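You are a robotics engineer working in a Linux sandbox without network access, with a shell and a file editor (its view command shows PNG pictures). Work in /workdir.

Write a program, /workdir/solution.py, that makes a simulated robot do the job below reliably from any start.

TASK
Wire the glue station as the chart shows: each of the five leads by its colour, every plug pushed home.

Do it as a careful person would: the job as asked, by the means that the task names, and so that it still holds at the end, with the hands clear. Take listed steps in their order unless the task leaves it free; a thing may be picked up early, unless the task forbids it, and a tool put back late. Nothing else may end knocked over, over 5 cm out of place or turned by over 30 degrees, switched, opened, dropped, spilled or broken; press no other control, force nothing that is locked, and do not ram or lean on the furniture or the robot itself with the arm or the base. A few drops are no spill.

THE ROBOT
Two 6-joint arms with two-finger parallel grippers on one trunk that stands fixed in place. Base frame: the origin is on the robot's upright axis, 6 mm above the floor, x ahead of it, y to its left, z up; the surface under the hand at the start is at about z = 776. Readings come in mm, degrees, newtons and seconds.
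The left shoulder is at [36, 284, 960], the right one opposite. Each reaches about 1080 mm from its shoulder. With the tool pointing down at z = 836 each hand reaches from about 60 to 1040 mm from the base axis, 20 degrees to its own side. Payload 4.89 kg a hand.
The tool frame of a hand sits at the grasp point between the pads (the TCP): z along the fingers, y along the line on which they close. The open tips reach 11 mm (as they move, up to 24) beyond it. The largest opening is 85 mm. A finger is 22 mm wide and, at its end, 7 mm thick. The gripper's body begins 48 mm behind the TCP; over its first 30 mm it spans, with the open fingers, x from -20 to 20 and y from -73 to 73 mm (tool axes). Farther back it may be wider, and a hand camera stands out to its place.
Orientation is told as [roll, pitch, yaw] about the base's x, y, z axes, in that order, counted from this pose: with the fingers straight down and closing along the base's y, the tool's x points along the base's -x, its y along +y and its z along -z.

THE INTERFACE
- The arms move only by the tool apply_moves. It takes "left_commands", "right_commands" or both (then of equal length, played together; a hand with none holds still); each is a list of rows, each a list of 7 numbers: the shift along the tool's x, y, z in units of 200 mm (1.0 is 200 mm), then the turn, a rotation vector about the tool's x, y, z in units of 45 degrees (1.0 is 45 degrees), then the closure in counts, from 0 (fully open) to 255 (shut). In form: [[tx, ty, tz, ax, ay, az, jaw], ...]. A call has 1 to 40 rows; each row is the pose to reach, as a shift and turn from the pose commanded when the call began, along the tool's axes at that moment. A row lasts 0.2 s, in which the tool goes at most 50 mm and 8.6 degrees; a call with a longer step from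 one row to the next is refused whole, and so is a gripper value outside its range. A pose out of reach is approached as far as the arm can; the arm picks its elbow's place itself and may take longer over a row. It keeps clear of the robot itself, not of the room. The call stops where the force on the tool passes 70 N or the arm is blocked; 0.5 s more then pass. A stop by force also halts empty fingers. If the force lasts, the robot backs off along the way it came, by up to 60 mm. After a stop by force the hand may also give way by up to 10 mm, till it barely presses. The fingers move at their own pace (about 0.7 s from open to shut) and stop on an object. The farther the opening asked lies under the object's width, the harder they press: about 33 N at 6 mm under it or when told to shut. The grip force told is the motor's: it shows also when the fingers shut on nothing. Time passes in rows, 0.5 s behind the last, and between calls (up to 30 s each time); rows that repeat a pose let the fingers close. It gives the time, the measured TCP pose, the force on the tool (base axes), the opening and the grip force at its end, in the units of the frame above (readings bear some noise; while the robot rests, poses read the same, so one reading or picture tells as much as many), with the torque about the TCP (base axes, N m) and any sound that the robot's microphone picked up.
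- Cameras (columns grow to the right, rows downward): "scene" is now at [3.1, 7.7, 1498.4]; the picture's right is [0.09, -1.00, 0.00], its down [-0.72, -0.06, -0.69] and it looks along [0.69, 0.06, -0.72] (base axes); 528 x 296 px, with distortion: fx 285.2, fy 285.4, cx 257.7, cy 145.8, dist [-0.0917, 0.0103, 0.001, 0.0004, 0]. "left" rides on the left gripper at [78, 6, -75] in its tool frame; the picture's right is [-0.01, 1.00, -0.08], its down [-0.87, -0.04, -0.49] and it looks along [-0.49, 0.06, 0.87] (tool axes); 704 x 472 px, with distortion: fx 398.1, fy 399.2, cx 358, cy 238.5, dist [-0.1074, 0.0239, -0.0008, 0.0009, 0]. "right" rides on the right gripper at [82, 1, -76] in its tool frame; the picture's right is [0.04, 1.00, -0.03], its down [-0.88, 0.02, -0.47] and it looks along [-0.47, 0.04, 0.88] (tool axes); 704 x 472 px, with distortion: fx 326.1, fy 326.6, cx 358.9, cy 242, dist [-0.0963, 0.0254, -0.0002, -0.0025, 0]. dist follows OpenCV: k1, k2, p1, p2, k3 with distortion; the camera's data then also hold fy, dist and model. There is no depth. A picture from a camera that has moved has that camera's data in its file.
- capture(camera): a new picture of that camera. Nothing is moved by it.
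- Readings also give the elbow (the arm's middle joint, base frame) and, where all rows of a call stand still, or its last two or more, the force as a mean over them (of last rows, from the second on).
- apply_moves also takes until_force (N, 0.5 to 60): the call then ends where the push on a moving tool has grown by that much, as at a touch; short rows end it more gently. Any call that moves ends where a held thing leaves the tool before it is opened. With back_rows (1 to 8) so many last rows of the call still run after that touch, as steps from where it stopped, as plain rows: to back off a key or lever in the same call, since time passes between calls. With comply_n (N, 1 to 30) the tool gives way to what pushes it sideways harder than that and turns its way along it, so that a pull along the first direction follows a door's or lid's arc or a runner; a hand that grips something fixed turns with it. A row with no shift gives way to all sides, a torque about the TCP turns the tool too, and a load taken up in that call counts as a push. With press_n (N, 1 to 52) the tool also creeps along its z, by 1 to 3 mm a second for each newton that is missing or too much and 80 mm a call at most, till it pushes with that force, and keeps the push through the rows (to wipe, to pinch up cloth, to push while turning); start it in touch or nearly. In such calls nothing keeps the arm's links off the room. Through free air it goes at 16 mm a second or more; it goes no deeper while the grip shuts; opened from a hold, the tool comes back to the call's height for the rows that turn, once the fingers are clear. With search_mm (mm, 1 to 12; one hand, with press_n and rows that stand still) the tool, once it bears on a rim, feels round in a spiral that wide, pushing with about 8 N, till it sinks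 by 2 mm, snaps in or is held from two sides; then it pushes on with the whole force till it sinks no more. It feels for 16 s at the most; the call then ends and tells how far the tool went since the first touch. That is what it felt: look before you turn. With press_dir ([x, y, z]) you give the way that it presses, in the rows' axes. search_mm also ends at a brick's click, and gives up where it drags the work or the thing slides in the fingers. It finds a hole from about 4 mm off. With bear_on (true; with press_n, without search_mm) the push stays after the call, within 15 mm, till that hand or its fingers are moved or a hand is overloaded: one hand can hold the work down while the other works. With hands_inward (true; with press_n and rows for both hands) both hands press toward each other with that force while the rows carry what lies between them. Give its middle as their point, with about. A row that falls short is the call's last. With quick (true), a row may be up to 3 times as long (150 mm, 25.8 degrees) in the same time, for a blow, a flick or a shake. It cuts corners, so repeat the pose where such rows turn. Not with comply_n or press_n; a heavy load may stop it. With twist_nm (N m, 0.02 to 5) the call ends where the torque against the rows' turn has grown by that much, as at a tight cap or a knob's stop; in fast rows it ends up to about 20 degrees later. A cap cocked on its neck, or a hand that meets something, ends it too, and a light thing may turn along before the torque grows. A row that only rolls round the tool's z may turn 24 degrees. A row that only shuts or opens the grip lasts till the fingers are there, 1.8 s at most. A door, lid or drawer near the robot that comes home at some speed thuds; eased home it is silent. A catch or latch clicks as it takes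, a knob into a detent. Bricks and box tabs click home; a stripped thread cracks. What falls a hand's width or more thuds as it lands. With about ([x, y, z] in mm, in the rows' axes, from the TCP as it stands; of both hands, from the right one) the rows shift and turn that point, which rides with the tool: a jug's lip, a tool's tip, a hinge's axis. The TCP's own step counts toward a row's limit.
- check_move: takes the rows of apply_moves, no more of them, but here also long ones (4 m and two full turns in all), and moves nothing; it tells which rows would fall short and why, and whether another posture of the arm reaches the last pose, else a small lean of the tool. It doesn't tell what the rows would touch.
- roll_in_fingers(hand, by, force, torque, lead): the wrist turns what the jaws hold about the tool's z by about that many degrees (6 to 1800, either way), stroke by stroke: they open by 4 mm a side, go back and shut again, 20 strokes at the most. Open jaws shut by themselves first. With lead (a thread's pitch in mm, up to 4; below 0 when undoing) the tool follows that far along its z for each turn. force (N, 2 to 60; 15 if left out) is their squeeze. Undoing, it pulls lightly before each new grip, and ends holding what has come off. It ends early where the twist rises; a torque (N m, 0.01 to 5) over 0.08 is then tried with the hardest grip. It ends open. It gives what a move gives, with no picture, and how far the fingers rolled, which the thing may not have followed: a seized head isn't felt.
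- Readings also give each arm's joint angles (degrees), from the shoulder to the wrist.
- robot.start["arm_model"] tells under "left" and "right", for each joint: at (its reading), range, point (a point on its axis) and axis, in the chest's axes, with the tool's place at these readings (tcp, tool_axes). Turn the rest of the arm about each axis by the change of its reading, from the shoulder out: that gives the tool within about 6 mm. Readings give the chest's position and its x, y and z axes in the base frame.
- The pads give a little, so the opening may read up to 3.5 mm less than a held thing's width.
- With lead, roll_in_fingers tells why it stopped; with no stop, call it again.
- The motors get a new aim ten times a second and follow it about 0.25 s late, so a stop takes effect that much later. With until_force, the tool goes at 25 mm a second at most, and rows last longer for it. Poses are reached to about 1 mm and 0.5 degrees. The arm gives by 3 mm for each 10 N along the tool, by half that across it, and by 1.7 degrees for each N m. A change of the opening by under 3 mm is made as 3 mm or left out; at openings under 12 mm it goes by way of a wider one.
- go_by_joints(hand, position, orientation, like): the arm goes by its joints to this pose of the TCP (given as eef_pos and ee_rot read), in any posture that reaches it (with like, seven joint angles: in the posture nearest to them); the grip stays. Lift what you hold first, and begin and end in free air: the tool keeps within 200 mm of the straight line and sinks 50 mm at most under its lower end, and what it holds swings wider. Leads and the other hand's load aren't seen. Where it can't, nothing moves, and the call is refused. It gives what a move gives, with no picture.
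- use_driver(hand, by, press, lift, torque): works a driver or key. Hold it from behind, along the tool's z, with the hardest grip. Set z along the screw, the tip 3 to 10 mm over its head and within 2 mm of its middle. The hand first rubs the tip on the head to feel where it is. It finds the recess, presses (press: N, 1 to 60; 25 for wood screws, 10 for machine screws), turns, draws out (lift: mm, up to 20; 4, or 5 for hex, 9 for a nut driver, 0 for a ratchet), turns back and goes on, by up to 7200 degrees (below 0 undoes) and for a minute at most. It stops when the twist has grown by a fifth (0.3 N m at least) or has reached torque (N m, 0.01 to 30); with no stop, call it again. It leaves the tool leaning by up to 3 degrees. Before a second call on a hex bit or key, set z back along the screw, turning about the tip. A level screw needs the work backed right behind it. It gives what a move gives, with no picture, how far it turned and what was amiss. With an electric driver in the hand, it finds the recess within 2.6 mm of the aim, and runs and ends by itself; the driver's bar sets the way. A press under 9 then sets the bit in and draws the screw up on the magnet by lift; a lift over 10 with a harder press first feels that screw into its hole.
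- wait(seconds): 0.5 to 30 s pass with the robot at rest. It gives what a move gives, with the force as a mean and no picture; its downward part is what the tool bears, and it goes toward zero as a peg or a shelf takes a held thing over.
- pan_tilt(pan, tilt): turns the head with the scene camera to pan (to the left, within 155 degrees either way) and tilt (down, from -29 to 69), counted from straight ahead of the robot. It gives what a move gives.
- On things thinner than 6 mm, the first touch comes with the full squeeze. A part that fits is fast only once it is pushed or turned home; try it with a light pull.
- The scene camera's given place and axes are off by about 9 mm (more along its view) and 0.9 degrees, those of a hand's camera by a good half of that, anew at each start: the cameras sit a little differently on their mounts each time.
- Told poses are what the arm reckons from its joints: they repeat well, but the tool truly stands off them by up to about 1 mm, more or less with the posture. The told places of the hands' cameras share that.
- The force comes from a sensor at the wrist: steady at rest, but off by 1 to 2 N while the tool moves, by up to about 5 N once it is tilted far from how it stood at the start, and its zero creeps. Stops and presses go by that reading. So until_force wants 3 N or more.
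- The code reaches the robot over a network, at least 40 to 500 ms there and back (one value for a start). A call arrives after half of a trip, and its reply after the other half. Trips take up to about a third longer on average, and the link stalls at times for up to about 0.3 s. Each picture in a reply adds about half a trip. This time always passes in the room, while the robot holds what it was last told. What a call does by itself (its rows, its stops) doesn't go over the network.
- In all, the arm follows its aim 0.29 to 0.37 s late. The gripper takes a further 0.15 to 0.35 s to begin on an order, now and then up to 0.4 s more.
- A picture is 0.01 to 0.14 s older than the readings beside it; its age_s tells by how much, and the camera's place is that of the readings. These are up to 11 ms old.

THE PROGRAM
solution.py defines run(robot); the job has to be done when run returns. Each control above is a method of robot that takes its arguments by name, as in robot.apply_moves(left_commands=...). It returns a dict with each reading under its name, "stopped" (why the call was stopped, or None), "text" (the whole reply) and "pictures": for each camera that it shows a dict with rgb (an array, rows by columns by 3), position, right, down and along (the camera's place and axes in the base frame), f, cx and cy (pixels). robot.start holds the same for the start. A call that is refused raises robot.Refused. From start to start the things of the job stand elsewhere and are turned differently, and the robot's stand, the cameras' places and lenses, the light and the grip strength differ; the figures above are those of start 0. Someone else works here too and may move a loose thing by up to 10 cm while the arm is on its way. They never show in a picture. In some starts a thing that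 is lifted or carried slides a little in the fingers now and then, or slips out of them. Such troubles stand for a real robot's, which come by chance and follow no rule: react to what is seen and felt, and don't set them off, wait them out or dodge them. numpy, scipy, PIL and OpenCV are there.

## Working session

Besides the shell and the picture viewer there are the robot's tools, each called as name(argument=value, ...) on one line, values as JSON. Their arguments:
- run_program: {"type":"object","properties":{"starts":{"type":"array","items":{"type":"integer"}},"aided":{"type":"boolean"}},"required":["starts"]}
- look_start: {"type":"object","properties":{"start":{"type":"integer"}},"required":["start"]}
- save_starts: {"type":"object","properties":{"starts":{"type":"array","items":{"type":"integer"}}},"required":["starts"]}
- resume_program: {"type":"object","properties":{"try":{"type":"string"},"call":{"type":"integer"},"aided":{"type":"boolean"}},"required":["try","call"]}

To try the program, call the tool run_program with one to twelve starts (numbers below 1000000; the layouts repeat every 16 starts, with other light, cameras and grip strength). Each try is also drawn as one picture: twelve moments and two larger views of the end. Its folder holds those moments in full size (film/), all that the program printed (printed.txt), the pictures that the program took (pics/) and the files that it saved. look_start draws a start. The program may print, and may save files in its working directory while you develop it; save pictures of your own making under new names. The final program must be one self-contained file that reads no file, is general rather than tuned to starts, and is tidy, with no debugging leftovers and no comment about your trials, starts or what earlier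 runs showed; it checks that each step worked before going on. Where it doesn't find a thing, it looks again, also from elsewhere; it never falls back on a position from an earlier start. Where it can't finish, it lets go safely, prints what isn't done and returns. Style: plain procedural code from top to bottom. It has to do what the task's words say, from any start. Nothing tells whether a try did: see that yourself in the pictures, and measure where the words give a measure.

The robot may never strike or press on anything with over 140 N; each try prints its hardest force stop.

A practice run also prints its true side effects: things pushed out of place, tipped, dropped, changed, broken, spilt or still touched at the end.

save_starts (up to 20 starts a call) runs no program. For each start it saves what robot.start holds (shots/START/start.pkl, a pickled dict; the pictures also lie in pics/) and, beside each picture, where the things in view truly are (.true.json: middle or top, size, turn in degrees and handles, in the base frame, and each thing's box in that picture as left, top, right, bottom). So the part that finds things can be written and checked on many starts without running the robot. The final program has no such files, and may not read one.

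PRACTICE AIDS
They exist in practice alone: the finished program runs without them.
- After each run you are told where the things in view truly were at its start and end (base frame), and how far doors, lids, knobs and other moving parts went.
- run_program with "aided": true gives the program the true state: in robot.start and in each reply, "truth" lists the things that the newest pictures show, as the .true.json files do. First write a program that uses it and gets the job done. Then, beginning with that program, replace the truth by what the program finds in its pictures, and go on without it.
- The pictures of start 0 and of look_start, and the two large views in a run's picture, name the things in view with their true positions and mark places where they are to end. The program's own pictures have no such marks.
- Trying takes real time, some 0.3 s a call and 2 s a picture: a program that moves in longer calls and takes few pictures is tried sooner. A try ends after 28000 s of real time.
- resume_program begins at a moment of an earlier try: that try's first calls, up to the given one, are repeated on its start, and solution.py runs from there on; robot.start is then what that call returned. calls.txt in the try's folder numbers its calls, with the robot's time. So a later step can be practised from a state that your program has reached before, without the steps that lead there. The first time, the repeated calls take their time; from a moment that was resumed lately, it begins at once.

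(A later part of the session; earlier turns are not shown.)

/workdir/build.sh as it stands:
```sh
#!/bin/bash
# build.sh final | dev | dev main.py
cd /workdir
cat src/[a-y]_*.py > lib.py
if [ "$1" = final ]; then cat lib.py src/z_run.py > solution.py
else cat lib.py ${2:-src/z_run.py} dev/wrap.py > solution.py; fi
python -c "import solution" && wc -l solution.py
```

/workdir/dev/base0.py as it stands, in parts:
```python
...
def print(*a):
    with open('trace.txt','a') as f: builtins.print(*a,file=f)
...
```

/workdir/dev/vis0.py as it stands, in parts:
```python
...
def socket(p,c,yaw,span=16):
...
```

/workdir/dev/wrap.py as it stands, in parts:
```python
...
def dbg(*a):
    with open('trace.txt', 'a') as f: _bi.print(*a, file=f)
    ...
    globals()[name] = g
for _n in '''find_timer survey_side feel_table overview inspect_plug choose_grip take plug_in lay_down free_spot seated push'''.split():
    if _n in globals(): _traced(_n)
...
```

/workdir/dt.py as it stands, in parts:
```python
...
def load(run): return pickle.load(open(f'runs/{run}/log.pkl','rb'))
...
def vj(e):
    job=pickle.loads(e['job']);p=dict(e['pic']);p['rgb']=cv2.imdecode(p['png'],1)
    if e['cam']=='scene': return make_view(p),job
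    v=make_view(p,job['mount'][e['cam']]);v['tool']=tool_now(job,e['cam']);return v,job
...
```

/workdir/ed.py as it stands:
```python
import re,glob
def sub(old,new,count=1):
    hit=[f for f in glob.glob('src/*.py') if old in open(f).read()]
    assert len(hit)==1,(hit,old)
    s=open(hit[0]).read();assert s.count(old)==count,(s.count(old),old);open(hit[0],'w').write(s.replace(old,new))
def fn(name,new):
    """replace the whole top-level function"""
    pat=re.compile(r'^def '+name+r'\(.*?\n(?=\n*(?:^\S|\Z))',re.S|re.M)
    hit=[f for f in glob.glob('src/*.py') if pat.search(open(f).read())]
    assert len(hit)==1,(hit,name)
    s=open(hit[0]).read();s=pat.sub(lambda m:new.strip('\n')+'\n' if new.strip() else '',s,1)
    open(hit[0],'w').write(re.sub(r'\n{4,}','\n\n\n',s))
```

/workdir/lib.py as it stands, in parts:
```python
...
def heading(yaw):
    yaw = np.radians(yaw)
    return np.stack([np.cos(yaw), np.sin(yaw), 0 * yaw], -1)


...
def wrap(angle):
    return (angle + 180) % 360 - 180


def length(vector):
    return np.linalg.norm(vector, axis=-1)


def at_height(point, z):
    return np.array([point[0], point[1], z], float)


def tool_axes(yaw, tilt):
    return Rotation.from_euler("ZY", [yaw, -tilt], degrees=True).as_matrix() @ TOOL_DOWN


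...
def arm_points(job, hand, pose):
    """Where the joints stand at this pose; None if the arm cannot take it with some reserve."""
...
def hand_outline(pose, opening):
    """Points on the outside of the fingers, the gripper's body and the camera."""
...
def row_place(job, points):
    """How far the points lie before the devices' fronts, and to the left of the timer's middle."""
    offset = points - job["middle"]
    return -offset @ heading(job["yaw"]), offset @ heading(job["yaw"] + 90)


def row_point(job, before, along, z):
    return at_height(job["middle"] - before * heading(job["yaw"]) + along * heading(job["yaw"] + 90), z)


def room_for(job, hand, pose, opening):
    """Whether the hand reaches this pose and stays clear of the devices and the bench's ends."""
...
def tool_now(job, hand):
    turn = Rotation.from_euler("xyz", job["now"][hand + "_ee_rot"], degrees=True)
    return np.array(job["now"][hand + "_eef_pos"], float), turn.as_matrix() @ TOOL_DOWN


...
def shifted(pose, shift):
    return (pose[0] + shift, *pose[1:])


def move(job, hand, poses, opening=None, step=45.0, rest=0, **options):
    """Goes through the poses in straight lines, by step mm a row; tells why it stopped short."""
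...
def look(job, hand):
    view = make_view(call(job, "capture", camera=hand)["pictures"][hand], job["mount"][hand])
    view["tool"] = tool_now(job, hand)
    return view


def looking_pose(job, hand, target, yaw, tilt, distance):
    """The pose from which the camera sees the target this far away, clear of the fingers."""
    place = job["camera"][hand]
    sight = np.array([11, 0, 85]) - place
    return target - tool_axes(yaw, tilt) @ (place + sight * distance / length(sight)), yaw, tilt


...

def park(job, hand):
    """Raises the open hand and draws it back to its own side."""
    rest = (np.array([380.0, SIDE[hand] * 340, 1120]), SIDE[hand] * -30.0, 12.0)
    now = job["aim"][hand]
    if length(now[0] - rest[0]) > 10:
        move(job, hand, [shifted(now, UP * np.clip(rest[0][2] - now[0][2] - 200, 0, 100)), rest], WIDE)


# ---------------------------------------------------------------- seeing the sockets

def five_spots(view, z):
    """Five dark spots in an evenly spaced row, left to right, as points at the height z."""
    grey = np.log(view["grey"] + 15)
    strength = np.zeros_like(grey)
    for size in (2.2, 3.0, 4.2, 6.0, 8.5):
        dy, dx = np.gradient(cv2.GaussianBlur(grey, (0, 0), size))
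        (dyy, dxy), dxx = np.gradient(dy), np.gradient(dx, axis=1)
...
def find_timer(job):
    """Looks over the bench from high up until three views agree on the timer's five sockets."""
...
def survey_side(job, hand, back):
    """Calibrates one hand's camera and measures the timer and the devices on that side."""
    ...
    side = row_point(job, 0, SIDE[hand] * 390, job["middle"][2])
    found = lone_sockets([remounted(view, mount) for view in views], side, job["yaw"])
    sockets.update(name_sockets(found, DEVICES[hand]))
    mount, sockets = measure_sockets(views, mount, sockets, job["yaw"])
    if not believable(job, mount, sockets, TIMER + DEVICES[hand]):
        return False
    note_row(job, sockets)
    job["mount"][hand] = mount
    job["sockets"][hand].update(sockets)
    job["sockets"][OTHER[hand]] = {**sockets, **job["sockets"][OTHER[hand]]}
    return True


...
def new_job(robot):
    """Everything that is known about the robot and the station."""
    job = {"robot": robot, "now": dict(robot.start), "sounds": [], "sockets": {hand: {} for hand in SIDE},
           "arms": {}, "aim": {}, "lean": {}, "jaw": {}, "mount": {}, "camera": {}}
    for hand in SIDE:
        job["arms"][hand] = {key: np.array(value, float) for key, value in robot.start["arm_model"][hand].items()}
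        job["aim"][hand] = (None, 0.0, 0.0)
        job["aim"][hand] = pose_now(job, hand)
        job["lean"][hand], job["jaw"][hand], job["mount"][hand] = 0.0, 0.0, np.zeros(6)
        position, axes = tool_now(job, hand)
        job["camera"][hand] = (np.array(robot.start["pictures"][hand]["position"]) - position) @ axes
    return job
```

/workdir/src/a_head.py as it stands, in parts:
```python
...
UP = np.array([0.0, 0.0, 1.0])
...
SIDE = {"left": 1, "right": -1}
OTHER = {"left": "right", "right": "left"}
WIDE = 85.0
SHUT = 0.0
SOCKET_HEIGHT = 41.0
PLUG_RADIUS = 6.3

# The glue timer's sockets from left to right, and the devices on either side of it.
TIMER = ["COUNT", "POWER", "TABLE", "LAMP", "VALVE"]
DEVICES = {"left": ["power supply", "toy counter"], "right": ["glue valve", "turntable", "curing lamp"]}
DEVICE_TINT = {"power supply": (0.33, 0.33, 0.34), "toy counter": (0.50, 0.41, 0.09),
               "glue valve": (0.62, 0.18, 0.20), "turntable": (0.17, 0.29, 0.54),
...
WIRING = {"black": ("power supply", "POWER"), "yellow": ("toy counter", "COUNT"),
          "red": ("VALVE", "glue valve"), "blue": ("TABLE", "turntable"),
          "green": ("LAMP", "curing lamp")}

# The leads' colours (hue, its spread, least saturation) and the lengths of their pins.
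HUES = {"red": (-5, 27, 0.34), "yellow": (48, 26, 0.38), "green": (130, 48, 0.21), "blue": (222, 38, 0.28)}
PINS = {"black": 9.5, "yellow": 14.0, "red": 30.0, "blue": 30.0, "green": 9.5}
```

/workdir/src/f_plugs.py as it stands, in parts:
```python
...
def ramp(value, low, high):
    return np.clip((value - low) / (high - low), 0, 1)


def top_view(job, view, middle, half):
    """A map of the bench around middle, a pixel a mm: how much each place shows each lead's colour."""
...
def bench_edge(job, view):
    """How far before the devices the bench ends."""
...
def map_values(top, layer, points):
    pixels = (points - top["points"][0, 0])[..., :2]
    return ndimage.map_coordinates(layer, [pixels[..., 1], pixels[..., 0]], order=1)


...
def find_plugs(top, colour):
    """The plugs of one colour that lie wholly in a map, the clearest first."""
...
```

View /workdir/v/a.png

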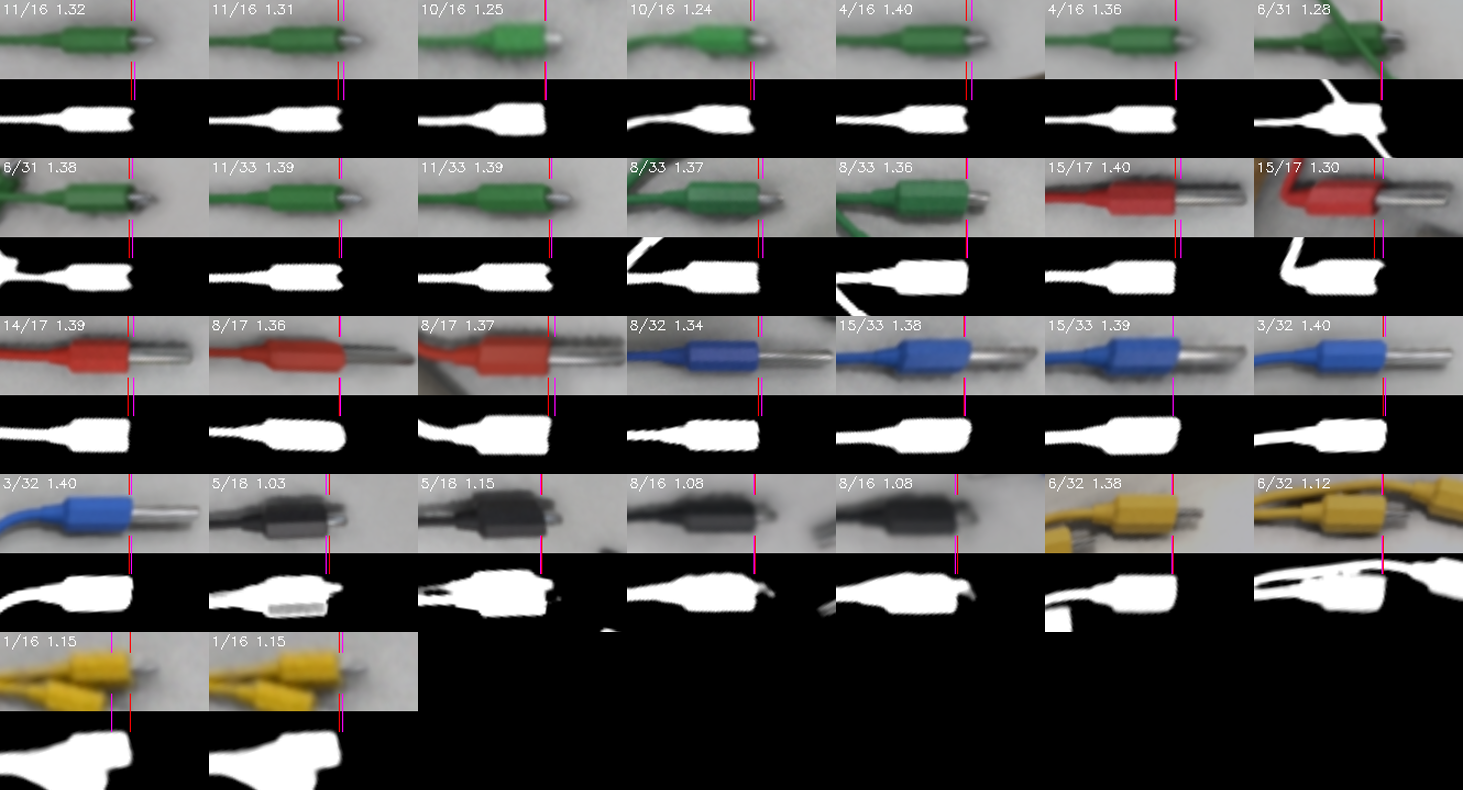

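```bash
cd /workdir
python - <<'E'
from ed import *
sub('''PLUG_RADIUS = 6.3
''','''PLUG_RADIUS = 6.3

# For plugging in, the hand leans by this much and the plug's body ends this far ahead of the TCP.
WORK_TILT = 30.0
WORK_FRONT = 26.0
''')
s=open('src/f_plugs.py').read().rstrip('\n')+'''


def scan(job, view, middle, half):
    """A map of the bench with the plugs that lie on it."""
    top = top_view(job, view, middle, half)
    top["plugs"] = [plug for colour in WIRING for plug in find_plugs(top, colour)
                    if not at_socket(job, view, plug["middle"])]
    return top


def at_socket(job, view, point):
    """Whether what the view shows at this point is a socket, or a plug in one."""
    sight = (point - view["place"]) / length(point - view["place"])
    places = [socket - before * heading(job["yaw"]) for name, socket in job["sockets"]["left"].items()
              for before in ((0, 10, 20) if name in job["done"] else (0,))]
    return length(np.cross(np.array(places) - point, sight)).min() < 9


def follow_cable(top, plug):
    """Places 6 mm apart along the cable behind a plug, each with the heading back to the plug."""
    layer = cv2.GaussianBlur(top["shows"][plug["colour"]], (0, 0), 1.8)
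    point, yaw, trail = plug["middle"] - 22 * heading(plug["yaw"]), plug["yaw"], []
    turns, reach = np.arange(-80, 81, 5), np.array([4, 8, 12, 16])[:, None, None]
    while len(trail) < 40:
        values = map_values(top, layer, point - reach * heading(yaw + turns)).mean(0)
        best = np.argmax(values - (turns / 140) ** 2)
        if values[best] < 0.25:
            break
        yaw = wrap(yaw + turns[best])
        point = point - 6 * heading(yaw)
        trail.append((point, yaw))
    return trail


def stroke(top, points, width):
    """A mask of the map that covers a line through the points."""
    pixels = np.int32(np.round((np.array(points) - top["points"][0, 0])[:, :2]))
    return cv2.polylines(np.zeros_like(top["seen"]), [pixels], False, 1.0, width)


def pin_line(plug):
    return [plug["front"], plug["front"] + PINS[plug["colour"]] * heading(plug["yaw"])]


def clutter(top, plug=None):
    """Where something lies on the bench, other than this plug and the nearest part of its cable."""
    layers = dict(top["shows"])
    shaded = ndimage.maximum_filter(sum(layers[colour] for colour in HUES), 9) > 0.5
    layers["black"] = ramp(layers["black"], 0.5, 1) * ~shaded
    pins = [stroke(top, pin_line(other), 6) for other in top["plugs"] if other is not plug and other["score"] > 1]
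    if plug:
        rear = plug["middle"] - 12 * heading(plug["yaw"])
        cable = stroke(top, [rear] + [point for point, _ in follow_cable(top, plug)], 10)
        layers[plug["colour"]] = layers[plug["colour"]] * (1 - cable) * (1 - stroke(top, [rear, plug["front"]], 17))
        layers["black"] = layers["black"] * (1 - stroke(top, [rear] + pin_line(plug), 22))
    return np.float32(np.clip(sum(list(layers.values()) + pins), 0, 1))


'''
open('src/f_plugs.py','w').write(s)
sub('''    job["sockets"][hand].update(sockets)
    job["sockets"][OTHER[hand]] = {**sockets, **job["sockets"][OTHER[hand]]}
    return True
''','''    job["sockets"][hand] = sockets
    return True


def share_sockets(job):
    """Gives each hand the sockets that only the other has measured, allowing for the arms' offset."""
    for hand in SIDE:
        own, others = job["sockets"][hand], job["sockets"][OTHER[hand]]
        offset = np.mean([own[name] - others[name] for name in TIMER], 0)
        own.update({name: place + offset for name, place in others.items() if name not in own})


def overview(job, hand, variant=0):
    """A map of the whole bench; each variant looks from another place."""
    before, along, yaw, tilt, distance = OVERVIEWS[variant % len(OVERVIEWS)]
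    z = job["table"][hand] + PLUG_RADIUS
    target = row_point(job, before, SIDE[hand] * along, z)
    poses = (looking_pose(job, hand, target, job["yaw"] + SIDE[hand] * (yaw - turn), tilt + lean, distance - nearer)
             for lean in (0, 10, 20) for turn in (0, 20, 40) for nearer in (0, 60))
    pose = next((pose for pose in poses if room_for(job, hand, pose, WIDE)), None)
    if pose is not None:
        travel(job, hand, pose, WIDE)
    view = look(job, hand)
    if "edge" not in job:
        job["edge"] = bench_edge(job, view)
    return scan(job, view, row_point(job, 160, 0, z), (290, 620))


def feel_table(job, hand):
    """Finds the bench's height by touching a free spot with the fingertips."""
    job["table"][hand] = job["middle"][2] - SOCKET_HEIGHT
    top = overview(job, hand)
    space = free_space(top)
    spots = [row_point(job, before, SIDE[hand] * along, job["table"][hand])
             for before in range(100, 261, 20) for along in range(-40, 261, 20)]
    for spot in sorted(spots, key=lambda spot: -map_values(top, space, spot[None])[0]):
        pose = pinch_pose(spot, job["yaw"] - SIDE[hand] * 45, WORK_TILT, 13)
        if room_for(job, hand, pose, 13):
            travel(job, hand, shifted(pose, 14 * UP), 13)
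            touched = move(job, hand, [shifted(pose, -16 * UP)], step=2, until_force=4)
            job["table"][hand] += job["aim"][hand][0][2] - pose[0][2]
            move(job, hand, [shifted(pose, 80 * UP)])
            return bool(touched)
    return False
''')
sub('''# The leads' colours''','''# Places from which to look over the bench: before the row, along it, yaw, tilt and distance.
OVERVIEWS = [(170, 0, 0, 5, 500), (130, 220, 0, 0, 440), (60, 40, -25, 0, 400), (230, 100, -15, 10, 480),
             (120, 360, 10, 5, 420)]

# The leads' colours''')
fn('park','''
def park(job, hand):
    """Raises the open hand and draws it back to its own side."""
    rest = (np.array([380.0, SIDE[hand] * 340, 1120]), SIDE[hand] * -30.0, 12.0)
    now = job["aim"][hand]
    if length(now[0] - rest[0]) > 10:
        move(job, hand, [shifted(now, UP * np.clip(rest[0][2] - now[0][2] - 200, 0, 100)), rest], WIDE)


def travel(job, hand, pose, opening):
    """Takes the empty hand to a pose, over everything on the bench and with the other hand away."""
    park(job, OTHER[hand])
    safe = job["middle"][2] + 85
    ends = [shifted(end, -tool_axes(*end[1:])[:, 2] * max(safe - end[0][2], 0)) for end in (job["aim"][hand], pose)]
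    return move(job, hand, ends + [pose], opening)
''')
sub('''"arms": {}, "aim": {},''','''"done": set(), "table": {}, "tried": [], "arms": {}, "aim": {},''')
E
cat > src/h_grip.py <<'E'
# ---------------------------------------------------------------- planning grips

def tip_depth(tilt, opening):
    """How far the fingers' lowest corners lie below the TCP."""
    reach = 24.5 - (opening - 11.6) ** 2 / 420
    return reach * np.cos(np.radians(tilt)) + 11 * abs(np.sin(np.radians(tilt)))


def pinch_pose(point, yaw, tilt, opening):
    """The pose in which the fingertips stand on the bench to either side of the point."""
    return point - 24 * np.sin(np.radians(tilt)) * heading(yaw) + tip_depth(tilt, opening) * UP, yaw, tilt


def work_point(front, yaw):
    """Where the fingertips hold a plug in order to plug it in."""
    return front - (WORK_FRONT - 24 * np.sin(np.radians(WORK_TILT))) * heading(yaw)


def home_pose(job, hand, name, drop=21.0):
    """The pose in which a plug that is held drop mm below the TCP is home in this socket."""
    return job["sockets"][hand][name] - WORK_FRONT * heading(job["yaw"]) + drop * UP, job["yaw"], WORK_TILT


def open_sockets(job, colour):
    return [name for name in WIRING[colour] if name not in job["done"]]


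def sockets_in_reach(job, hand, colour):
    return [name for name in open_sockets(job, colour)
            if arm_points(job, hand, shifted(home_pose(job, hand, name), 10 * heading(job["yaw"]))) is not None]


def room_to_grip(job, hand, pose, opening):
    """Whether the hand can come down to this pose, clear of the plugs that are already in."""
    above = shifted(pose, -70 * tool_axes(*pose[1:])[:, 2])
    points = np.linspace(hand_outline(pose, opening), hand_outline(above, opening), 4).reshape(-1, 3)
    for name in job["done"]:
        offset = points - job["sockets"][hand][name]
        if ((offset @ heading(job["yaw"]) > -48) & (abs(offset @ heading(job["yaw"] + 90)) < 25)
                & (offset[:, 2] < 15)).any():
            return False
    return room_for(job, hand, pose, opening) and room_for(job, hand, above, opening)


def grip_choices(top, plug):
    """Ways to take a lead: (cost, point, heading of the lead there, mm behind the plug, turn, tilt, kind)."""
    yaw = plug["yaw"]
    choices = [(0, work_point(plug["front"], yaw), yaw, 0, 0, WORK_TILT, "work")]
    for flip, tilt, skew in itertools.product((0, 180), (0, 15, 30, -15), (0, -20, 20, -40, 40)):
        cost = flip / 180 + abs(tilt) / 10 + abs(skew) / 5
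        for back in (0, 7, -7):
            point = plug["middle"] - back * heading(yaw)
            choices.append((10 + cost + abs(back) / 3, point, yaw, back, flip + skew, tilt, "body"))
    for number, (point, way) in list(enumerate(follow_cable(top, plug)))[2::2]:
        for flip, tilt, skew in itertools.product((0, 180), (0, 20), (0, -35, 35)):
            cost = 20 + number / 2 + flip / 180 + abs(tilt) / 10 + abs(skew) / 7
            choices.append((cost, point, way, 28 + 6 * number, flip + skew, tilt, "cable"))
    return choices


def choose_grip(job, hand, top, plug):
    """The best grip on a plug or its cable that leaves the fingers room, or None."""
    things = clutter(top, plug)
    on_plug = things * stroke(top, [plug["front"], plug["middle"] - 14 * heading(plug["yaw"])], 12)
    tall = np.maximum(ndimage.grey_opening(things, 7), 0.15 * things) + 2 * on_plug
    direct = bool(sockets_in_reach(job, hand, plug["colour"]))
    grips = []
    for cost, point, way, back, turn, tilt, kind in grip_choices(top, plug):
        yaw, skew = wrap(way + turn), np.radians(abs(wrap(2 * turn)) / 2)
        opening = (7 if kind == "cable" else 13) / np.cos(skew) + 22 * np.tan(skew) + 8
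        s, t = np.mgrid[-12:12.1:2, -1:1:23j][..., None]
        footprint = point + s * heading(yaw) + t * (opening / 2 + 9) * heading(yaw + 90)
        cost += 250 * map_values(top, tall if kind == "body" else things, footprint).mean()
        cost += 30 * (1 - map_values(top, top["seen"], footprint).min()) + 10 * (kind == "work" and not direct)
        cost += 8 * sum(length(point - place) < 10 and abs(wrap(yaw - angle)) < 15 for place, angle in job["tried"])
        grips.append({"cost": cost, "kind": kind, "point": at_height(point, job["table"][hand]), "yaw": yaw,
                      "tilt": tilt, "opening": opening, "back": back, "flip": 180 * (turn > 90)})
    for grip in sorted(grips, key=lambda grip: grip["cost"]):
        grip["pose"] = pinch_pose(grip["point"], grip["yaw"], grip["tilt"], grip["opening"])
        if room_to_grip(job, hand, grip["pose"], grip["opening"]):
            return grip
    return None


def free_space(top, plug=None):
    """How far each place of the map lies from the nearest thing."""
    return ndimage.distance_transform_edt((cv2.blur(clutter(top, plug), (3, 3)) < 0.4) & (top["seen"] > 0))


def free_spot(job, hand, top, plug, grip):
    """The pose in which to lay a held lead down so that its plug is easy to take, or None."""
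    space = free_space(top, plug)
    middles = np.array([row_point(job, before, along, job["table"][hand])
                        for before in np.arange(90, job["edge"] - 50, 15) for along in range(-360, 361, 15)])
    pull = at_height(plug["middle"], job["table"][hand]) - middles
    spots = []
    for yaw in job["yaw"] + np.arange(-105, 106, 15):
        line = np.arange(-35, 16 + PINS[plug["colour"]], 10)[:, None, None] * heading(yaw)
        cost = (np.maximum(38 - map_values(top, space, middles + line).min(0), 0) + length(pull) / 25
                + abs(wrap(yaw - plug["yaw"])) / 25 + abs(yaw - job["yaw"]) / 40
                + np.maximum(140 - row_place(job, middles)[0], 0) / 8 + 20 * (length(pull) < 40))
        if grip["back"] > 60:
            cost += 150 * (1 - pull @ heading(yaw) / (length(pull) + 1))
        points = middles - grip["back"] * heading(yaw)
        cost += np.maximum(row_place(job, points)[0] - job["edge"] + 20, 0)
        spots += zip(cost, middles, points, itertools.repeat(yaw))
    takers = [taker for taker in SIDE if sockets_in_reach(job, taker, plug["colour"])]
    for _, middle, point, yaw in sorted(spots, key=lambda spot: spot[0])[:4000]:
        pose = pinch_pose(point, wrap(yaw + grip["flip"]), grip["tilt"], 13)
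        if abs(pose[1] - grip["yaw"]) > 200:
            continue
        if any(all(room_to_grip(job, taker, pinch_pose(middle, yaw + spring, WORK_TILT, 21), 21)
                   for spring in (-25, 25)) for taker in takers) and room_to_grip(job, hand, pose, 30):
            return pose
    return None


E
cat > src/i_work.py <<'E'
# ---------------------------------------------------------------- handling the leads

def opening_now(job, hand):
    return job["now"][hand + "_opening"]


def nudge(job, hand, shift, **options):
    return move(job, hand, [shifted(job["aim"][hand], shift)], **options)


def inspect_plug(job, hand, plug, grip):
    """Looks at a plug from close by; gives the map and the plug in it, which may be None."""
    target = at_height((plug["middle"] + grip["point"]) / 2, job["table"][hand] + PLUG_RADIUS)
    poses = (looking_pose(job, hand, target, grip["yaw"] + share * (job["yaw"] - grip["yaw"]), tilt, distance)
             for distance in (235 + grip["back"] / 2, 360) for tilt in (3, 15, 28) for share in (0, 0.3, 0.6, 1))
    pose = next((pose for pose in poses if room_for(job, hand, pose, WIDE)), None)
    if pose is not None:
        travel(job, hand, pose, WIDE)
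    top = scan(job, look(job, hand), target, (150, 150))
    near = [other for other in top["plugs"] if other["colour"] == plug["colour"] and other["score"] > 0.9
            and length(other["middle"] - plug["middle"]) < 30]
    return top, max(near, key=lambda other: other["score"] - length(other["middle"] - plug["middle"]) / 50,
                    default=None)


def let_go(job, hand):
    """Opens the fingers a little and draws them back along their own line."""
    nudge(job, hand, 0 * UP, opening=max(opening_now(job, hand), 10) + 9, rest=2)
    nudge(job, hand, -70 * tool_now(job, hand)[1][:, 2], step=25)


def take(job, hand, grip):
    """Grips a lead on the bench; gives the TCP's height above the bench, or None if nothing is held."""
    pose, depth = grip["pose"], tip_depth(grip["tilt"], grip["opening"])
    job["tried"].append((at_height(grip["point"], job["table"][hand] + PLUG_RADIUS), grip["yaw"]))
    if travel(job, hand, shifted(pose, 17 * UP), grip["opening"]):
        return None
    lowest = 4.8 if grip["kind"] == "body" else -5
    if move(job, hand, [shifted(pose, lowest * UP)], step=2.5, until_force=4):
        raised = job["aim"][hand][0][2] - pose[0][2]
        nudge(job, hand, 0.9 * UP)
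        height = depth + 0.9 + raised * (raised > 2)
    else:
        height = job["aim"][hand][0][2] - job["table"][hand]
    nudge(job, hand, 0 * UP, opening=SHUT, rest=3)
    if opening_now(job, hand) < (1 if grip["kind"] == "cable" else 4):
        let_go(job, hand)
        return None
    return height


def carry(job, hand, pose):
    """Carries a held lead low over the others to a pose; tells whether it is still held as before."""
    width, ends = opening_now(job, hand), []
    for position, yaw, tilt in (job["aim"][hand], pose):
        over = at_height(position, job["middle"][2] + 50)
        away = over - max(110 - row_place(job, over)[0], 0) * heading(job["yaw"])
        ends.append([(over, yaw, tilt), (away, yaw, tilt)])
    stopped = move(job, hand, ends[0] + ends[1][::-1] + [pose], step=25, rest=1)
    return not stopped and opening_now(job, hand) > 0.7 * width


def lay_down(job, hand, pose):
    """Lays the held lead down at this pose and lets go."""
    if carry(job, hand, shifted(pose, 18 * UP)):
        move(job, hand, [shifted(pose, 1.5 * UP)], step=3, until_force=4)
    let_go(job, hand)


def plug_in(job, hand, colour, name, height):
    """Pushes the held plug into a socket; tells whether it went home."""
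    ahead = heading(job["yaw"])
    home = home_pose(job, hand, name, height - opening_now(job, hand) / 2)
    start = shifted(home, -(1.15 * PINS[colour] + 5) * ahead)
    if not carry(job, hand, shifted(start, -6 * ahead)):
        return False
    move(job, hand, [start], rest=1)
    look(job, hand)
    zero, heard = np.array(job["now"][hand + "_contact_force"]), len(job["sounds"])
    for _ in range(40):
        nudge(job, hand, 2 * ahead, rest=1)
        force = (zero - job["now"][hand + "_contact_force"]) @ ahead
        short = (home[0] - tool_now(job, hand)[0]) @ ahead
        dbg("PUSH", colour, name, round(short, 1), round(force, 1), job["sounds"][-1])
        if force > (15 if short > 8 else 30) or short < -5:
            break
    look(job, hand)
    if any("snap" in sound for sound in job["sounds"][heard:]):
        nudge(job, hand, -force / 4 * ahead)
        let_go(job, hand)
        return True
    move(job, hand, [shifted(start, -6 * ahead)], step=8)
    return False


E
cat > src/z_run.py <<'E'
def survey(job):
    """Measures the sockets and the bench; tells whether that worked."""
    if not find_timer(job):
        return False
    for hand in SIDE:
        if not any(survey_side(job, hand, back) for back in (0, 30, 60)) or not feel_table(job, hand):
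            return False
    share_sockets(job)
    return True


def loose_plugs(job, top):
    """The plugs in the map that still have to go in, those nearest to the devices first."""
    plugs = []
    for colour in WIRING:
        own = [plug for plug in top["plugs"] if plug["colour"] == colour and plug["score"] > 0.95]
        plugs += own[:len(open_sockets(job, colour))]
    return sorted(plugs, key=lambda plug: row_place(job, plug["middle"])[0] + 1000 * max(1.1 - plug["score"], 0)
                  + 40 * job["setbacks"].count(plug["colour"]) + 60 * len(open_sockets(job, plug["colour"])))


def work_on(job, top, plug):
    """Plugs a plug in, or else lays it where that is easier; gives the hand used and whether it is in."""
    colour = plug["colour"]
    grips = {hand: choose_grip(job, hand, top, plug) for hand in SIDE}
    hands = [hand for hand in SIDE if grips[hand]]
    if not hands:
        return False
    hand = min(hands, key=lambda hand: grips[hand]["cost"] + SIDE[hand] * (plug["yaw"] / 90 - plug["middle"][1] / 200))
    job["hand"] = hand
    near, close = inspect_plug(job, hand, plug, grips[hand])
    grip = close and choose_grip(job, hand, near, close)
    height = grip and take(job, hand, grip)
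    if not height:
        return False
    names = sockets_in_reach(job, hand, colour)
    if names and grip["kind"] == "work" and height < 29 and 10.5 < opening_now(job, hand) < 14.5:
        name = min(names, key=lambda name: length(job["sockets"][hand][name] - plug["middle"]))
        if plug_in(job, hand, colour, name, height):
            job["done"].add(name)
            return True
    lay_down(job, hand, free_spot(job, hand, top, plug, grip) or grip["pose"])
    return False


def run(robot):
    job = new_job(robot)
    job["hand"], job["setbacks"] = "right", []
    if survey(job):
        variant = 0
        for _ in range(22):
            if len(job["done"]) == 10:
                break
            top = overview(job, job["hand"], variant // 2)
            plugs = loose_plugs(job, top)
            if not plugs:
                variant += 1
                job["hand"] = OTHER[job["hand"]]
            elif work_on(job, top, plugs[0]):
                variant = 0
            else:
                job["setbacks"].append(plugs[0]["colour"])
    for hand in SIDE:
        park(job, hand)
    for colour in WIRING:
        for name in open_sockets(job, colour):
            print(f"Not done: the {colour} lead is not plugged into {name}.")
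E
sed -i "s/find_timer survey_side feel_table overview inspect_plug/find_timer survey_side feel_table work_on inspect_plug/" dev/wrap.py
bash build.sh dev
cat > t_plan.py <<'E'
from dt import *
import time
for s in (1,2,3,4,5,6,8,9,10,11,14,15):
    L=load(f'008_start{s}');e=L[31];v,job=vj(e);job['edge']=bench_edge(job,v)
    z=np.median([x['centre'][2] for x in L[16]['truth'] if x['name'].endswith('plug')])
    job.update(done=set(),tried=[],table={h:z-6.3 for h in SIDE})
    t=time.time();top=scan(job,v,row_point(job,160,0,z),(290,620));t1=time.time()-t
    o=[];t=time.time()
    for c in WIRING:
        for p in [p for p in top['plugs'] if p['colour']==c][:2]:
            g={h:choose_grip(job,h,top,p) for h in SIDE};H=[h for h in SIDE if g[h]]
            if not H: o.append(f'{c}:NONE');continue
            h=min(H,key=lambda h:g[h]['cost']);g=g[h]
            if g['cost']>3:
                t0=time.time();sp=free_spot(job,h,top,p,g)
                o.append(f"{c}/{h[0]}:{g['kind']}{g['back']} c{g['cost']:.0f} b{row_place(job,p['middle'])[0]:.0f} {'ok' if sp else 'NOSPOT'} {time.time()-t0:.0f}s")
    print(s,f'{t1:.1f} {time.time()-t:.0f}s',[len(sockets_in_reach(job,h,c)) for h,c in (('left','red'),('right','yellow'))],'; '.join(o))
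E
python t_plan.py
```

```text
1079 solution.py
1 1.0 2s [2, 2] black/l:cable52 c22 b190 ok 0s; black/l:cable40 c21 b174 ok 0s; yellow/l:cable52 c25 b70 ok 0s; yellow/l:cable52 c26 b80 ok 0s; red/l:cable76 c24 b105 ok 0s; red/l:body7 c19 b124 ok 0s; green/r:work0 c9 b203 ok 0s
2 0.8 2s [1, 2] black/l:body0 c12 b154 ok 0s; yellow:NONE; yellow/l:body0 c14 b51 ok 0s; red/l:cable76 c31 b20 ok 0s; blue/l:body0 c10 b112 ok 0s; green/l:body0 c10 b300 ok 0s
3 1.0 2s [0, 2] yellow/r:body0 c10 b91 ok 0s; red/r:work0 c4 b88 ok 0s; red/l:cable40 c21 b64 ok 0s; blue/l:body0 c16 b60 ok 0s
4 0.8 2s [2, 0] yellow/l:body-7 c20 b25 ok 0s; yellow/l:body0 c12 b61 ok 0s
5 0.8 1s [2, 2] yellow/l:body0 c10 b73 ok 0s; red/l:cable76 c26 b21 ok 0s
6 1.1 2s [2, 2] yellow/l:body-7 c24 b39 ok 0s; yellow/l:body0 c24 b41 ok 0s; blue/r:body0 c10 b152 ok 0s; green/l:body0 c12 b243 ok 0s
8 1.0 2s [1, 2] yellow/l:body0 c12 b60 ok 0s; yellow/l:body0 c10 b99 ok 0s; red/l:body0 c14 b34 ok 0s
9 0.9 2s [2, 1] yellow/l:body0 c18 b51 ok 0s; yellow/l:body0 c10 b116 ok 0s; red/l:body0 c10 b109 ok 0s; red/l:body0 c13 b45 ok 0s
10 0.8 2s [0, 2] yellow/l:body7 c20 b141 ok 0s; yellow/l:body0 c14 b34 ok 0s; red/l:cable40 c28 b37 ok 0s
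11 0.9 1s [2, 1] yellow:NONE
14 1.0 1s [1, 2] red:NONE; green/l:body0 c17 b226 ok 0s
15 0.9 2s [1, 2] yellow/l:body0 c21 b32 ok 0s; yellow/l:body0 c10 b77 ok 0s; red/l:body7 c12 b98 ok 0s; red/l:cable64 c60 b2 ok 0s; green/l:body0 c17 b272 ok 0s
```

run_program(starts=[0,3,5,9], aided=true)

```text
start 0: the program ran to its end; ended at 787 s after 499 calls; force stops 0; side effects: none; picture: runs/009_start0/film.png
truly, at the start (base frame, mm): black lead middle [601.0, 361.0, 779.0]; black plug middle [627.0, 226.0, 783.0], turned -30.0 degrees; black plug middle [694.0, 217.0, 782.0], turned 70.0 degrees; yellow lead middle [779.0, -284.0, 779.0]; yellow plug middle [750.0, -138.0, 782.0], turned 44.0 degrees; yellow plug middle [787.0, -118.0, 782.0], turned 26.0 degrees; red lead middle [604.0, 164.0, 779.0]; red plug middle [638.0, -11.0, 782.0], turned 7.0 degrees; red plug middle [700.0, 28.0, 782.0], turned -19.0 degrees; blue lead middle [615.0, -285.0, 779.0]; blue plug middle [610.0, -107.0, 782.0], turned -156.0 degrees; blue plug middle [644.0, -133.0, 782.0], turned -60.0 degrees; green lead middle [520.0, -127.0, 779.0]; green plug middle [498.0, 34.0, 782.0], turned 152.0 degrees; green plug middle [537.0, 24.0, 782.0], turned -32.0 degrees; bench cleaner bottle trigger middle [1002.0, -412.0, 966.0], turned to -0.0 degrees (shut 0.0, open 20.0)
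truly, at the end (base frame, mm): black lead middle [720.0, 214.0, 794.0]; black plug middle [835.0, 379.0, 816.0], turned 151.0 degrees; black plug middle [811.0, 39.0, 816.0], turned 105.0 degrees; yellow lead middle [604.0, 109.0, 794.0]; yellow plug middle [523.0, 148.0, 785.0], turned 45.0 degrees; yellow plug middle [817.0, 83.0, 816.0], turned -65.0 degrees; red lead middle [611.0, -85.0, 787.0]; red plug middle [704.0, -219.0, 782.0], turned 80.0 degrees; red plug middle [813.0, -95.0, 816.0], turned -169.0 degrees; blue lead middle [610.0, -24.0, 783.0]; blue plug middle [503.0, -156.0, 783.0], turned 65.0 degrees; blue plug middle [605.0, 199.0, 782.0], turned 173.0 degrees; green lead middle [693.0, -249.0, 806.0]; green plug middle [777.0, -464.0, 816.0], turned 29.0 degrees; green plug middle [805.0, -50.0, 816.0], turned 67.0 degrees
truly, parts that move: bench cleaner bottle trigger turns from 0 (shut) to 20 (open) degrees: -0 at the start, -0 to -0 on the way, -0 at the end
Not done: the yellow lead is not plugged into toy counter.
Not done: the blue lead is not plugged into TABLE.
Not done: the blue lead is not plugged into turntable.

start 3: the program ran to its end; ended at 932 s after 567 calls; force stops 0; side effects: none; picture: runs/009_start3/film.png
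truly, at the start (base frame, mm): black lead middle [637.0, 69.0, 768.0]; black plug middle [633.0, -98.0, 770.0], turned -104.0 degrees; black plug middle [682.0, -38.0, 770.0], turned 67.0 degrees; yellow lead middle [722.0, -419.0, 768.0]; yellow plug middle [697.0, -227.0, 770.0], turned -91.0 degrees; yellow plug middle [778.0, -317.0, 770.0], turned -142.0 degrees; red lead middle [789.0, 189.0, 767.0]; red plug middle [805.0, 7.0, 770.0], turned 16.0 degrees; red plug middle [827.0, 43.0, 770.0], turned -22.0 degrees; blue lead middle [727.0, -288.0, 767.0]; blue plug middle [777.0, -151.0, 770.0], turned -163.0 degrees; blue plug middle [819.0, -147.0, 770.0], turned 6.0 degrees; green lead middle [501.0, -412.0, 750.0]; green plug middle [559.0, -281.0, 770.0], turned -61.0 degrees; green plug middle [626.0, -299.0, 770.0], turned -53.0 degrees
truly, at the end (base frame, mm): black lead middle [615.0, -12.0, 769.0]; black plug middle [626.0, -93.0, 770.0], turned 91.0 degrees; black plug middle [581.0, -198.0, 771.0], turned -148.0 degrees; yellow lead middle [725.0, 4.0, 779.0]; yellow plug middle [882.0, 82.0, 803.0], turned 86.0 degrees; yellow plug middle [873.0, -56.0, 802.0], turned 38.0 degrees; red lead middle [621.0, -136.0, 773.0]; red plug middle [706.0, 72.0, 770.0], turned 76.0 degrees; red plug middle [677.0, -359.0, 770.0], turned 2.0 degrees; blue lead middle [660.0, -312.0, 769.0]; blue plug middle [691.0, -462.0, 770.0], turned 67.0 degrees; blue plug middle [677.0, -101.0, 770.0], turned -52.0 degrees; green lead middle [579.0, -301.0, 769.0]; green plug middle [564.0, -288.0, 770.0], turned 41.0 degrees; green plug middle [718.0, -268.0, 776.0], turned -134.0 degrees
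truly, parts that move: bench cleaner bottle trigger turns from 0 (shut) to 20 (open) degrees: -0 at the start, -0 to -0 on the way, -0 at the end
Not done: the black lead is not plugged into power supply.
Not done: the black lead is not plugged into POWER.
Not done: the red lead is not plugged into VALVE.
Not done: the red lead is not plugged into glue valve.
Not done: the blue lead is not plugged into TABLE.
Not done: the blue lead is not plugged into turntable.
Not done: the green lead is not plugged into LAMP.
Not done: the green lead is not plugged into curing lamp.

start 5: the program ran to its end; ended at 1090 s after 554 calls; force stops 2, the hardest at 89 N; side effects: none; picture: runs/009_start5/film.png
truly, at the start (base frame, mm): black lead middle [619.0, 149.0, 708.0]; black plug middle [514.0, 76.0, 711.0], turned 179.0 degrees; black plug middle [566.0, -12.0, 711.0], turned 8.0 degrees; yellow lead middle [752.0, -289.0, 706.0]; yellow plug middle [736.0, -120.0, 711.0], turned -133.0 degrees; yellow plug middle [730.0, -205.0, 711.0], turned -115.0 degrees; red lead middle [700.0, 175.0, 707.0]; red plug middle [658.0, 36.0, 711.0], turned -142.0 degrees; red plug middle [779.0, 20.0, 711.0], turned -128.0 degrees; blue lead middle [646.0, -256.0, 707.0]; blue plug middle [590.0, -93.0, 711.0], turned -153.0 degrees; blue plug middle [699.0, -105.0, 711.0], turned 0.0 degrees; green lead middle [566.0, -300.0, 707.0]; green plug middle [519.0, -184.0, 711.0], turned -30.0 degrees; green plug middle [544.0, -146.0, 711.0], turned 43.0 degrees; bench cleaner bottle trigger middle [1014.0, -286.0, 878.0], turned to -0.0 degrees (shut 0.0, open 20.0)
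truly, at the end (base frame, mm): black lead middle [652.0, 110.0, 709.0]; black plug middle [511.0, 70.0, 711.0], turned 136.0 degrees; black plug middle [565.0, -12.0, 711.0], turned 179.0 degrees; yellow lead middle [619.0, 6.0, 720.0]; yellow plug middle [661.0, -166.0, 711.0], turned 80.0 degrees; yellow plug middle [777.0, 122.0, 745.0], turned 95.0 degrees; red lead middle [680.0, 83.0, 711.0]; red plug middle [660.0, 39.0, 711.0], turned 43.0 degrees; red plug middle [674.0, -45.0, 711.0], turned -132.0 degrees; blue lead middle [615.0, -233.0, 712.0]; blue plug middle [589.0, -83.0, 711.0], turned -25.0 degrees; blue plug middle [701.0, -113.0, 712.0], turned 175.0 degrees; green lead middle [638.0, -184.0, 719.0]; green plug middle [514.0, -180.0, 711.0], turned -2.0 degrees; green plug middle [782.0, -16.0, 747.0], turned 178.0 degrees
truly, parts that move: bench cleaner bottle trigger turns from 0 (shut) to 20 (open) degrees: -0 at the start, -0 to -0 on the way, -0 at the end
Not done: the black lead is not plugged into power supply.
Not done: the black lead is not plugged into POWER.
Not done: the yellow lead is not plugged into toy counter.
Not done: the red lead is not plugged into VALVE.
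Not done: the red lead is not plugged into glue valve.
Not done: the blue lead is not plugged into TABLE.
Not done: the blue lead is not plugged into turntable.
Not done: the green lead is not plugged into LAMP.
Not done: the green lead is not plugged into curing lamp.

start 9: the program ran to its end; ended at 774 s after 483 calls; force stops 1, the hardest at 70 N; side effects: none; picture: runs/009_start9/film.png
truly, at the start (base frame, mm): black lead middle [482.0, 285.0, 760.0]; black plug middle [476.0, 150.0, 764.0], turned -128.0 degrees; black plug middle [543.0, 137.0, 764.0], turned -129.0 degrees; yellow lead middle [751.0, -84.0, 760.0]; yellow plug middle [675.0, 41.0, 764.0], turned -130.0 degrees; yellow plug middle [739.0, 90.0, 764.0], turned 42.0 degrees; red lead middle [756.0, 295.0, 760.0]; red plug middle [666.0, 192.0, 764.0], turned -74.0 degrees; red plug middle [733.0, 124.0, 764.0], turned 122.0 degrees; blue lead middle [656.0, -204.0, 761.0]; blue plug middle [587.0, -48.0, 764.0], turned -153.0 degrees; blue plug middle [628.0, -35.0, 764.0], turned -166.0 degrees; green lead middle [601.0, -204.0, 761.0]; green plug middle [501.0, -70.0, 764.0], turned 106.0 degrees; green plug middle [541.0, -66.0, 764.0], turned 21.0 degrees; wiring chart middle [1005.0, 276.0, 925.0], turned -90.0 degrees
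truly, at the end (base frame, mm): black lead middle [664.0, 293.0, 777.0]; black plug middle [774.0, 132.0, 799.0], turned 166.0 degrees; yellow lead middle [689.0, 171.0, 777.0]; yellow plug middle [775.0, 178.0, 799.0], turned -18.0 degrees; red lead middle [694.0, 3.0, 784.0]; red plug middle [794.0, -125.0, 799.0], turned -88.0 degrees; red plug middle [790.0, -6.0, 799.0], turned -154.0 degrees; blue lead middle [736.0, -112.0, 772.0]; blue plug middle [799.0, -243.0, 799.0], turned -43.0 degrees; blue plug middle [787.0, 86.0, 799.0], turned 60.0 degrees; green lead middle [701.0, -192.0, 781.0]; green plug middle [792.0, -362.0, 799.0], turned -87.0 degrees; green plug middle [777.0, 40.0, 799.0], turned 41.0 degrees
```

```bash
cd /workdir && cat > pushes.py <<'E'
import sys,re
for r in sys.argv[1:]:
    print(r);cur=None
    for l in open(f'runs/{r}/trace.txt'):
        if l.startswith('take'): tk=l.split('->')[-1].strip();tk+=' op'+lastop
        m=re.search(r' op ([\d.]+)',l)
        if m: lastop=m[1]
        m=re.search(r'pic (\d+)',l)
        if m: pic=m[1]
        if l.startswith('PUSH'):
            m=re.match(r'PUSH (\w+) (.*?) (-?[\d.]+) (-?[\d.]+) ?(.*)',l)
            if cur is None: cur=[f'{m[1]} {m[2][:9]} h{tk}:']
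            if float(m[4])>1.2 or m[5] not in('','None'): cur.append(f'{float(m[3]):.0f}/{float(m[4]):.0f}'+('' if m[5] in('','None') else m[5]))
        if l.startswith('plug_in'): print('  ',pic,' '.join(cur or ['no push']),l.split()[-1]);cur=None
E
python pushes.py 009_start{9,0,3,5}; tail -n1 -q runs/009*/trace.txt | cut -c1-60
```

```text
009_start9
   39 yellow COUNT h27.44 op13.1: 16/2 10/3 9/4 7/4 5/5 4/7 3/11 1/11 -1/11snap -1/14 -2/21 -2/24 -2/29 -5/29 -5/33 True
   43 blue TABLE h27.44 op13.1: 20/3 20/4 17/4 15/4 13/4 12/8 11/10 10/12 8/12 6/12 4/12 2/12 0/12snap -0/17 -0/21 -1/27 -2/31 True
   47 blue turntable h27.44 op13.1: 20/2 19/2 16/3 14/3 13/3 11/5 10/9 8/7 6/7 4/6 2/7 -1/7snap -1/11 -1/17 -1/23 -1/28 -2/30 True
   51 green LAMP h27.44 op13.1: 8/2 8/4 6/6 5/11 5/14 4/17 0/14snap -0/16 -1/21 -1/27 -2/30 -5/27 -5/33 True
   55 black POWER h27.44 op13.1: 7/4 5/4 4/7 3/9 1/8 -1/8snap -1/16 -2/19 -2/26 -2/30 -4/2 -4/6 -4/12 -4/19 -5/25 -5/30 True
   59 green curing la h27.44 op13.1: 10/1 9/2 8/5 6/6 5/12 4/15 1/12snap -0/13 -0/17 -0/23 -1/29 -4/23 -5/30 -5/36 True
   63 black power sup h27.44 op13.1: 8/4 6/5 5/7 3/8 1/8snap -0/11 -0/17 -1/22 -1/28 -4/24 -5/29 -5/35 True
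   67 red VALVE h27.44 op13.1: 22/2 21/4 18/4 17/3 15/3 14/7 13/11 12/13 9/10 8/10 5/10 3/10 2/10snap 0/12 0/17 0/23 -0/28 -4/24 -4/29 -4/35 True
   73 yellow toy count h27.44 op13.1: 10/1 8/2 6/2 5/4 3/7 2/8 -0/8snap -1/10 -2/15 -2/21 -2/27 -3/29 -5/29 -5/37 True
   77 red glue valv h27.44 op13.1: 21/3 19/3 16/3 15/3 14/7 13/10 12/13 8/9 7/9 5/9 3/8 1/9snap 1/13 1/19 1/24 0/28 -3/26 -4/30 True
009_start0
   37 red VALVE h27.44 op12.8: 18/2 17/4 15/4 13/3 11/6 11/7 9/12 8/14 5/12 4/13 2/12 0/13snap -1/16 -1/22 -2/25 -2/30 True
   41 red glue valv h27.44 op12.8: 28/1 27/3 18/2 17/3 14/4 13/3 11/4 10/7 8/8 6/8 4/8 2/8 0/8 -2/9snap -2/12 -2/18 -2/24 -3/29 -4/30 -4/36 True
   45 black POWER h27.44 op12.8: 5/4 4/5 3/8 2/10 -0/10 -2/14snap -2/17 -2/22 -2/28 -4/30 True
   49 black power sup h27.44 op12.8: 5/1 3/4 1/5 -0/5snap -2/8 -2/14 -2/20 -2/26 -3/28 -4/31 True
   63 green LAMP h27.44 op12.8: 7/1 5/3 3/4 1/4snap -0/6 -0/10 -0/16 -1/21 -1/28 -2/30 -4/30 -5/35 True
   67 green curing la h27.44 op12.8: 8/2 6/3 5/6 3/6 1/6snap 0/8 0/13 0/20 -0/27 -1/30 -2/30 True
   71 yellow COUNT h27.44 op12.8: 10/2 9/4 6/4 5/6 4/7 2/9 -0/9snap -1/12 -1/19 -1/22 -1/28 -2/31 True
   85 yellow toy count h27.44 op13.6: 11/6 11/12 11/19 False
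   91 yellow toy count h27.44 op12.8: 12/5 12/12 12/16 False
009_start3
   39 red VALVE h27.44 op12.5: 30/3 28/1 26/2 23/3 22/8 22/11 21/14 17/9 15/8 15/16 False
   43 blue TABLE h27.44 op12.2: 30/2 28/2 26/2 25/2 23/2 22/5 21/9 20/12 16/7 14/7 13/11 13/14 12/18 False
   47 red VALVE h27.44 op12.5: 23/5 22/9 21/13 20/16 False
   51 yellow COUNT h27.44 op12.2: 13/1 12/4 11/8 10/11 7/7 6/11 5/17 5/21 4/24 1/19snap 0/22 0/28 -0/34 True
   57 blue TABLE h27.44 op12.2: 32/2 32/5 32/12 32/19 False
   65 red VALVE h27.44 op12.5: 30/2 26/2 24/2 23/2 22/3 21/7 20/12 17/8 14/6 13/11 13/16 False
   69 black POWER h27.44 op12.5: 10/1 10/5 9/10 9/15 False
   75 blue turntable h27.44 op12.9: 30/2 30/8 26/1 24/2 22/2 21/5 20/8 19/12 15/5 14/6 13/11 12/15 12/19 False
   81 yellow toy count h27.44 op12.9: 11/4 10/8 10/12 7/8 6/13 5/16 5/21 4/24 4/31 False
   85 yellow toy count h27.44 op12.2: 11/4 11/8 10/12 7/8 6/12 5/16 5/21 4/25 4/31 False
   89 yellow toy count h27.44 op12.2: 14/2 12/4 12/7 11/10 10/13 7/8 6/14 6/19 5/22 5/30 3/28 -0/24snap -0/32 True
   93 blue turntable h27.44 op12.9: 28/2 25/2 24/2 22/2 21/4 20/8 19/11 15/6 13/6 13/10 12/15 11/20 False
   97 green LAMP h27.44 op12.2: 9/3 8/8 8/13 8/19 5/18 5/24 4/27 4/32 False
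009_start5
   40 blue TABLE h27.44 op13.3: 21/3 20/7 18/10 18/13 15/9 14/13 12/14 12/20 False
   44 blue turntable h27.44 op13.3: 29/3 29/10 28/15 28/20 False
   48 blue turntable h27.44 op13.3: 30/7 29/10 29/17 False
   52 yellow COUNT h27.44 op13.3: 11/5 10/7 7/8 7/13 5/12 5/18 3/19 3/26 3/30 False
   56 yellow COUNT h27.44 op13.3: 10/4 9/7 7/7 7/14 4/10 4/15 4/19 4/25 3/30 1/29 -2/27snap -2/34 True
   64 yellow toy count h27.44 op13.3: 13/5 12/10 9/8 8/11 8/16 False
   68 blue turntable h27.44 op13.3: 19/5 18/8 17/7 16/13 13/9 12/13 11/16 False
   72 yellow toy count h27.44 op13.3: 12/2 11/7 11/12 11/16 False
   76 red VALVE h27.44 op14.3: 19/3 18/6 17/9 17/12 14/9 12/12 10/14 10/18 False
   80 red VALVE h27.44 op14.3: 27/2 19/3 18/6 17/9 16/8 15/12 11/9 11/13 10/17 False
   84 green LAMP h27.44 op13.3: 8/2 8/5 7/9 7/15 5/14 5/21 3/21 3/27 3/33 False
   88 yellow toy count h27.44 op13.3: 11/6 11/9 11/15 10/20 False
   92 blue turntable h27.44 op13.3: 19/5 18/8 16/8 16/14 13/9 12/14 11/16 False
   96 green LAMP h27.44 op13.3: 9/1 8/5 8/12 8/16 5/17 5/21 3/21 2/24 1/30 1/32 False
  #499 t=787/1192 park left n=12 [379.6, 339.8, 1119.1] [-0.
  #567 t=932/1400 park right n=14 [378.9, -339.7, 1118.7] [-
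  #554 t=1090/1418 park right n=10 [379.1, -339.4, 1120.9] [
  #483 t=774/1034 park left n=15 [379.8, 339.8, 1116.2] [0.1
```

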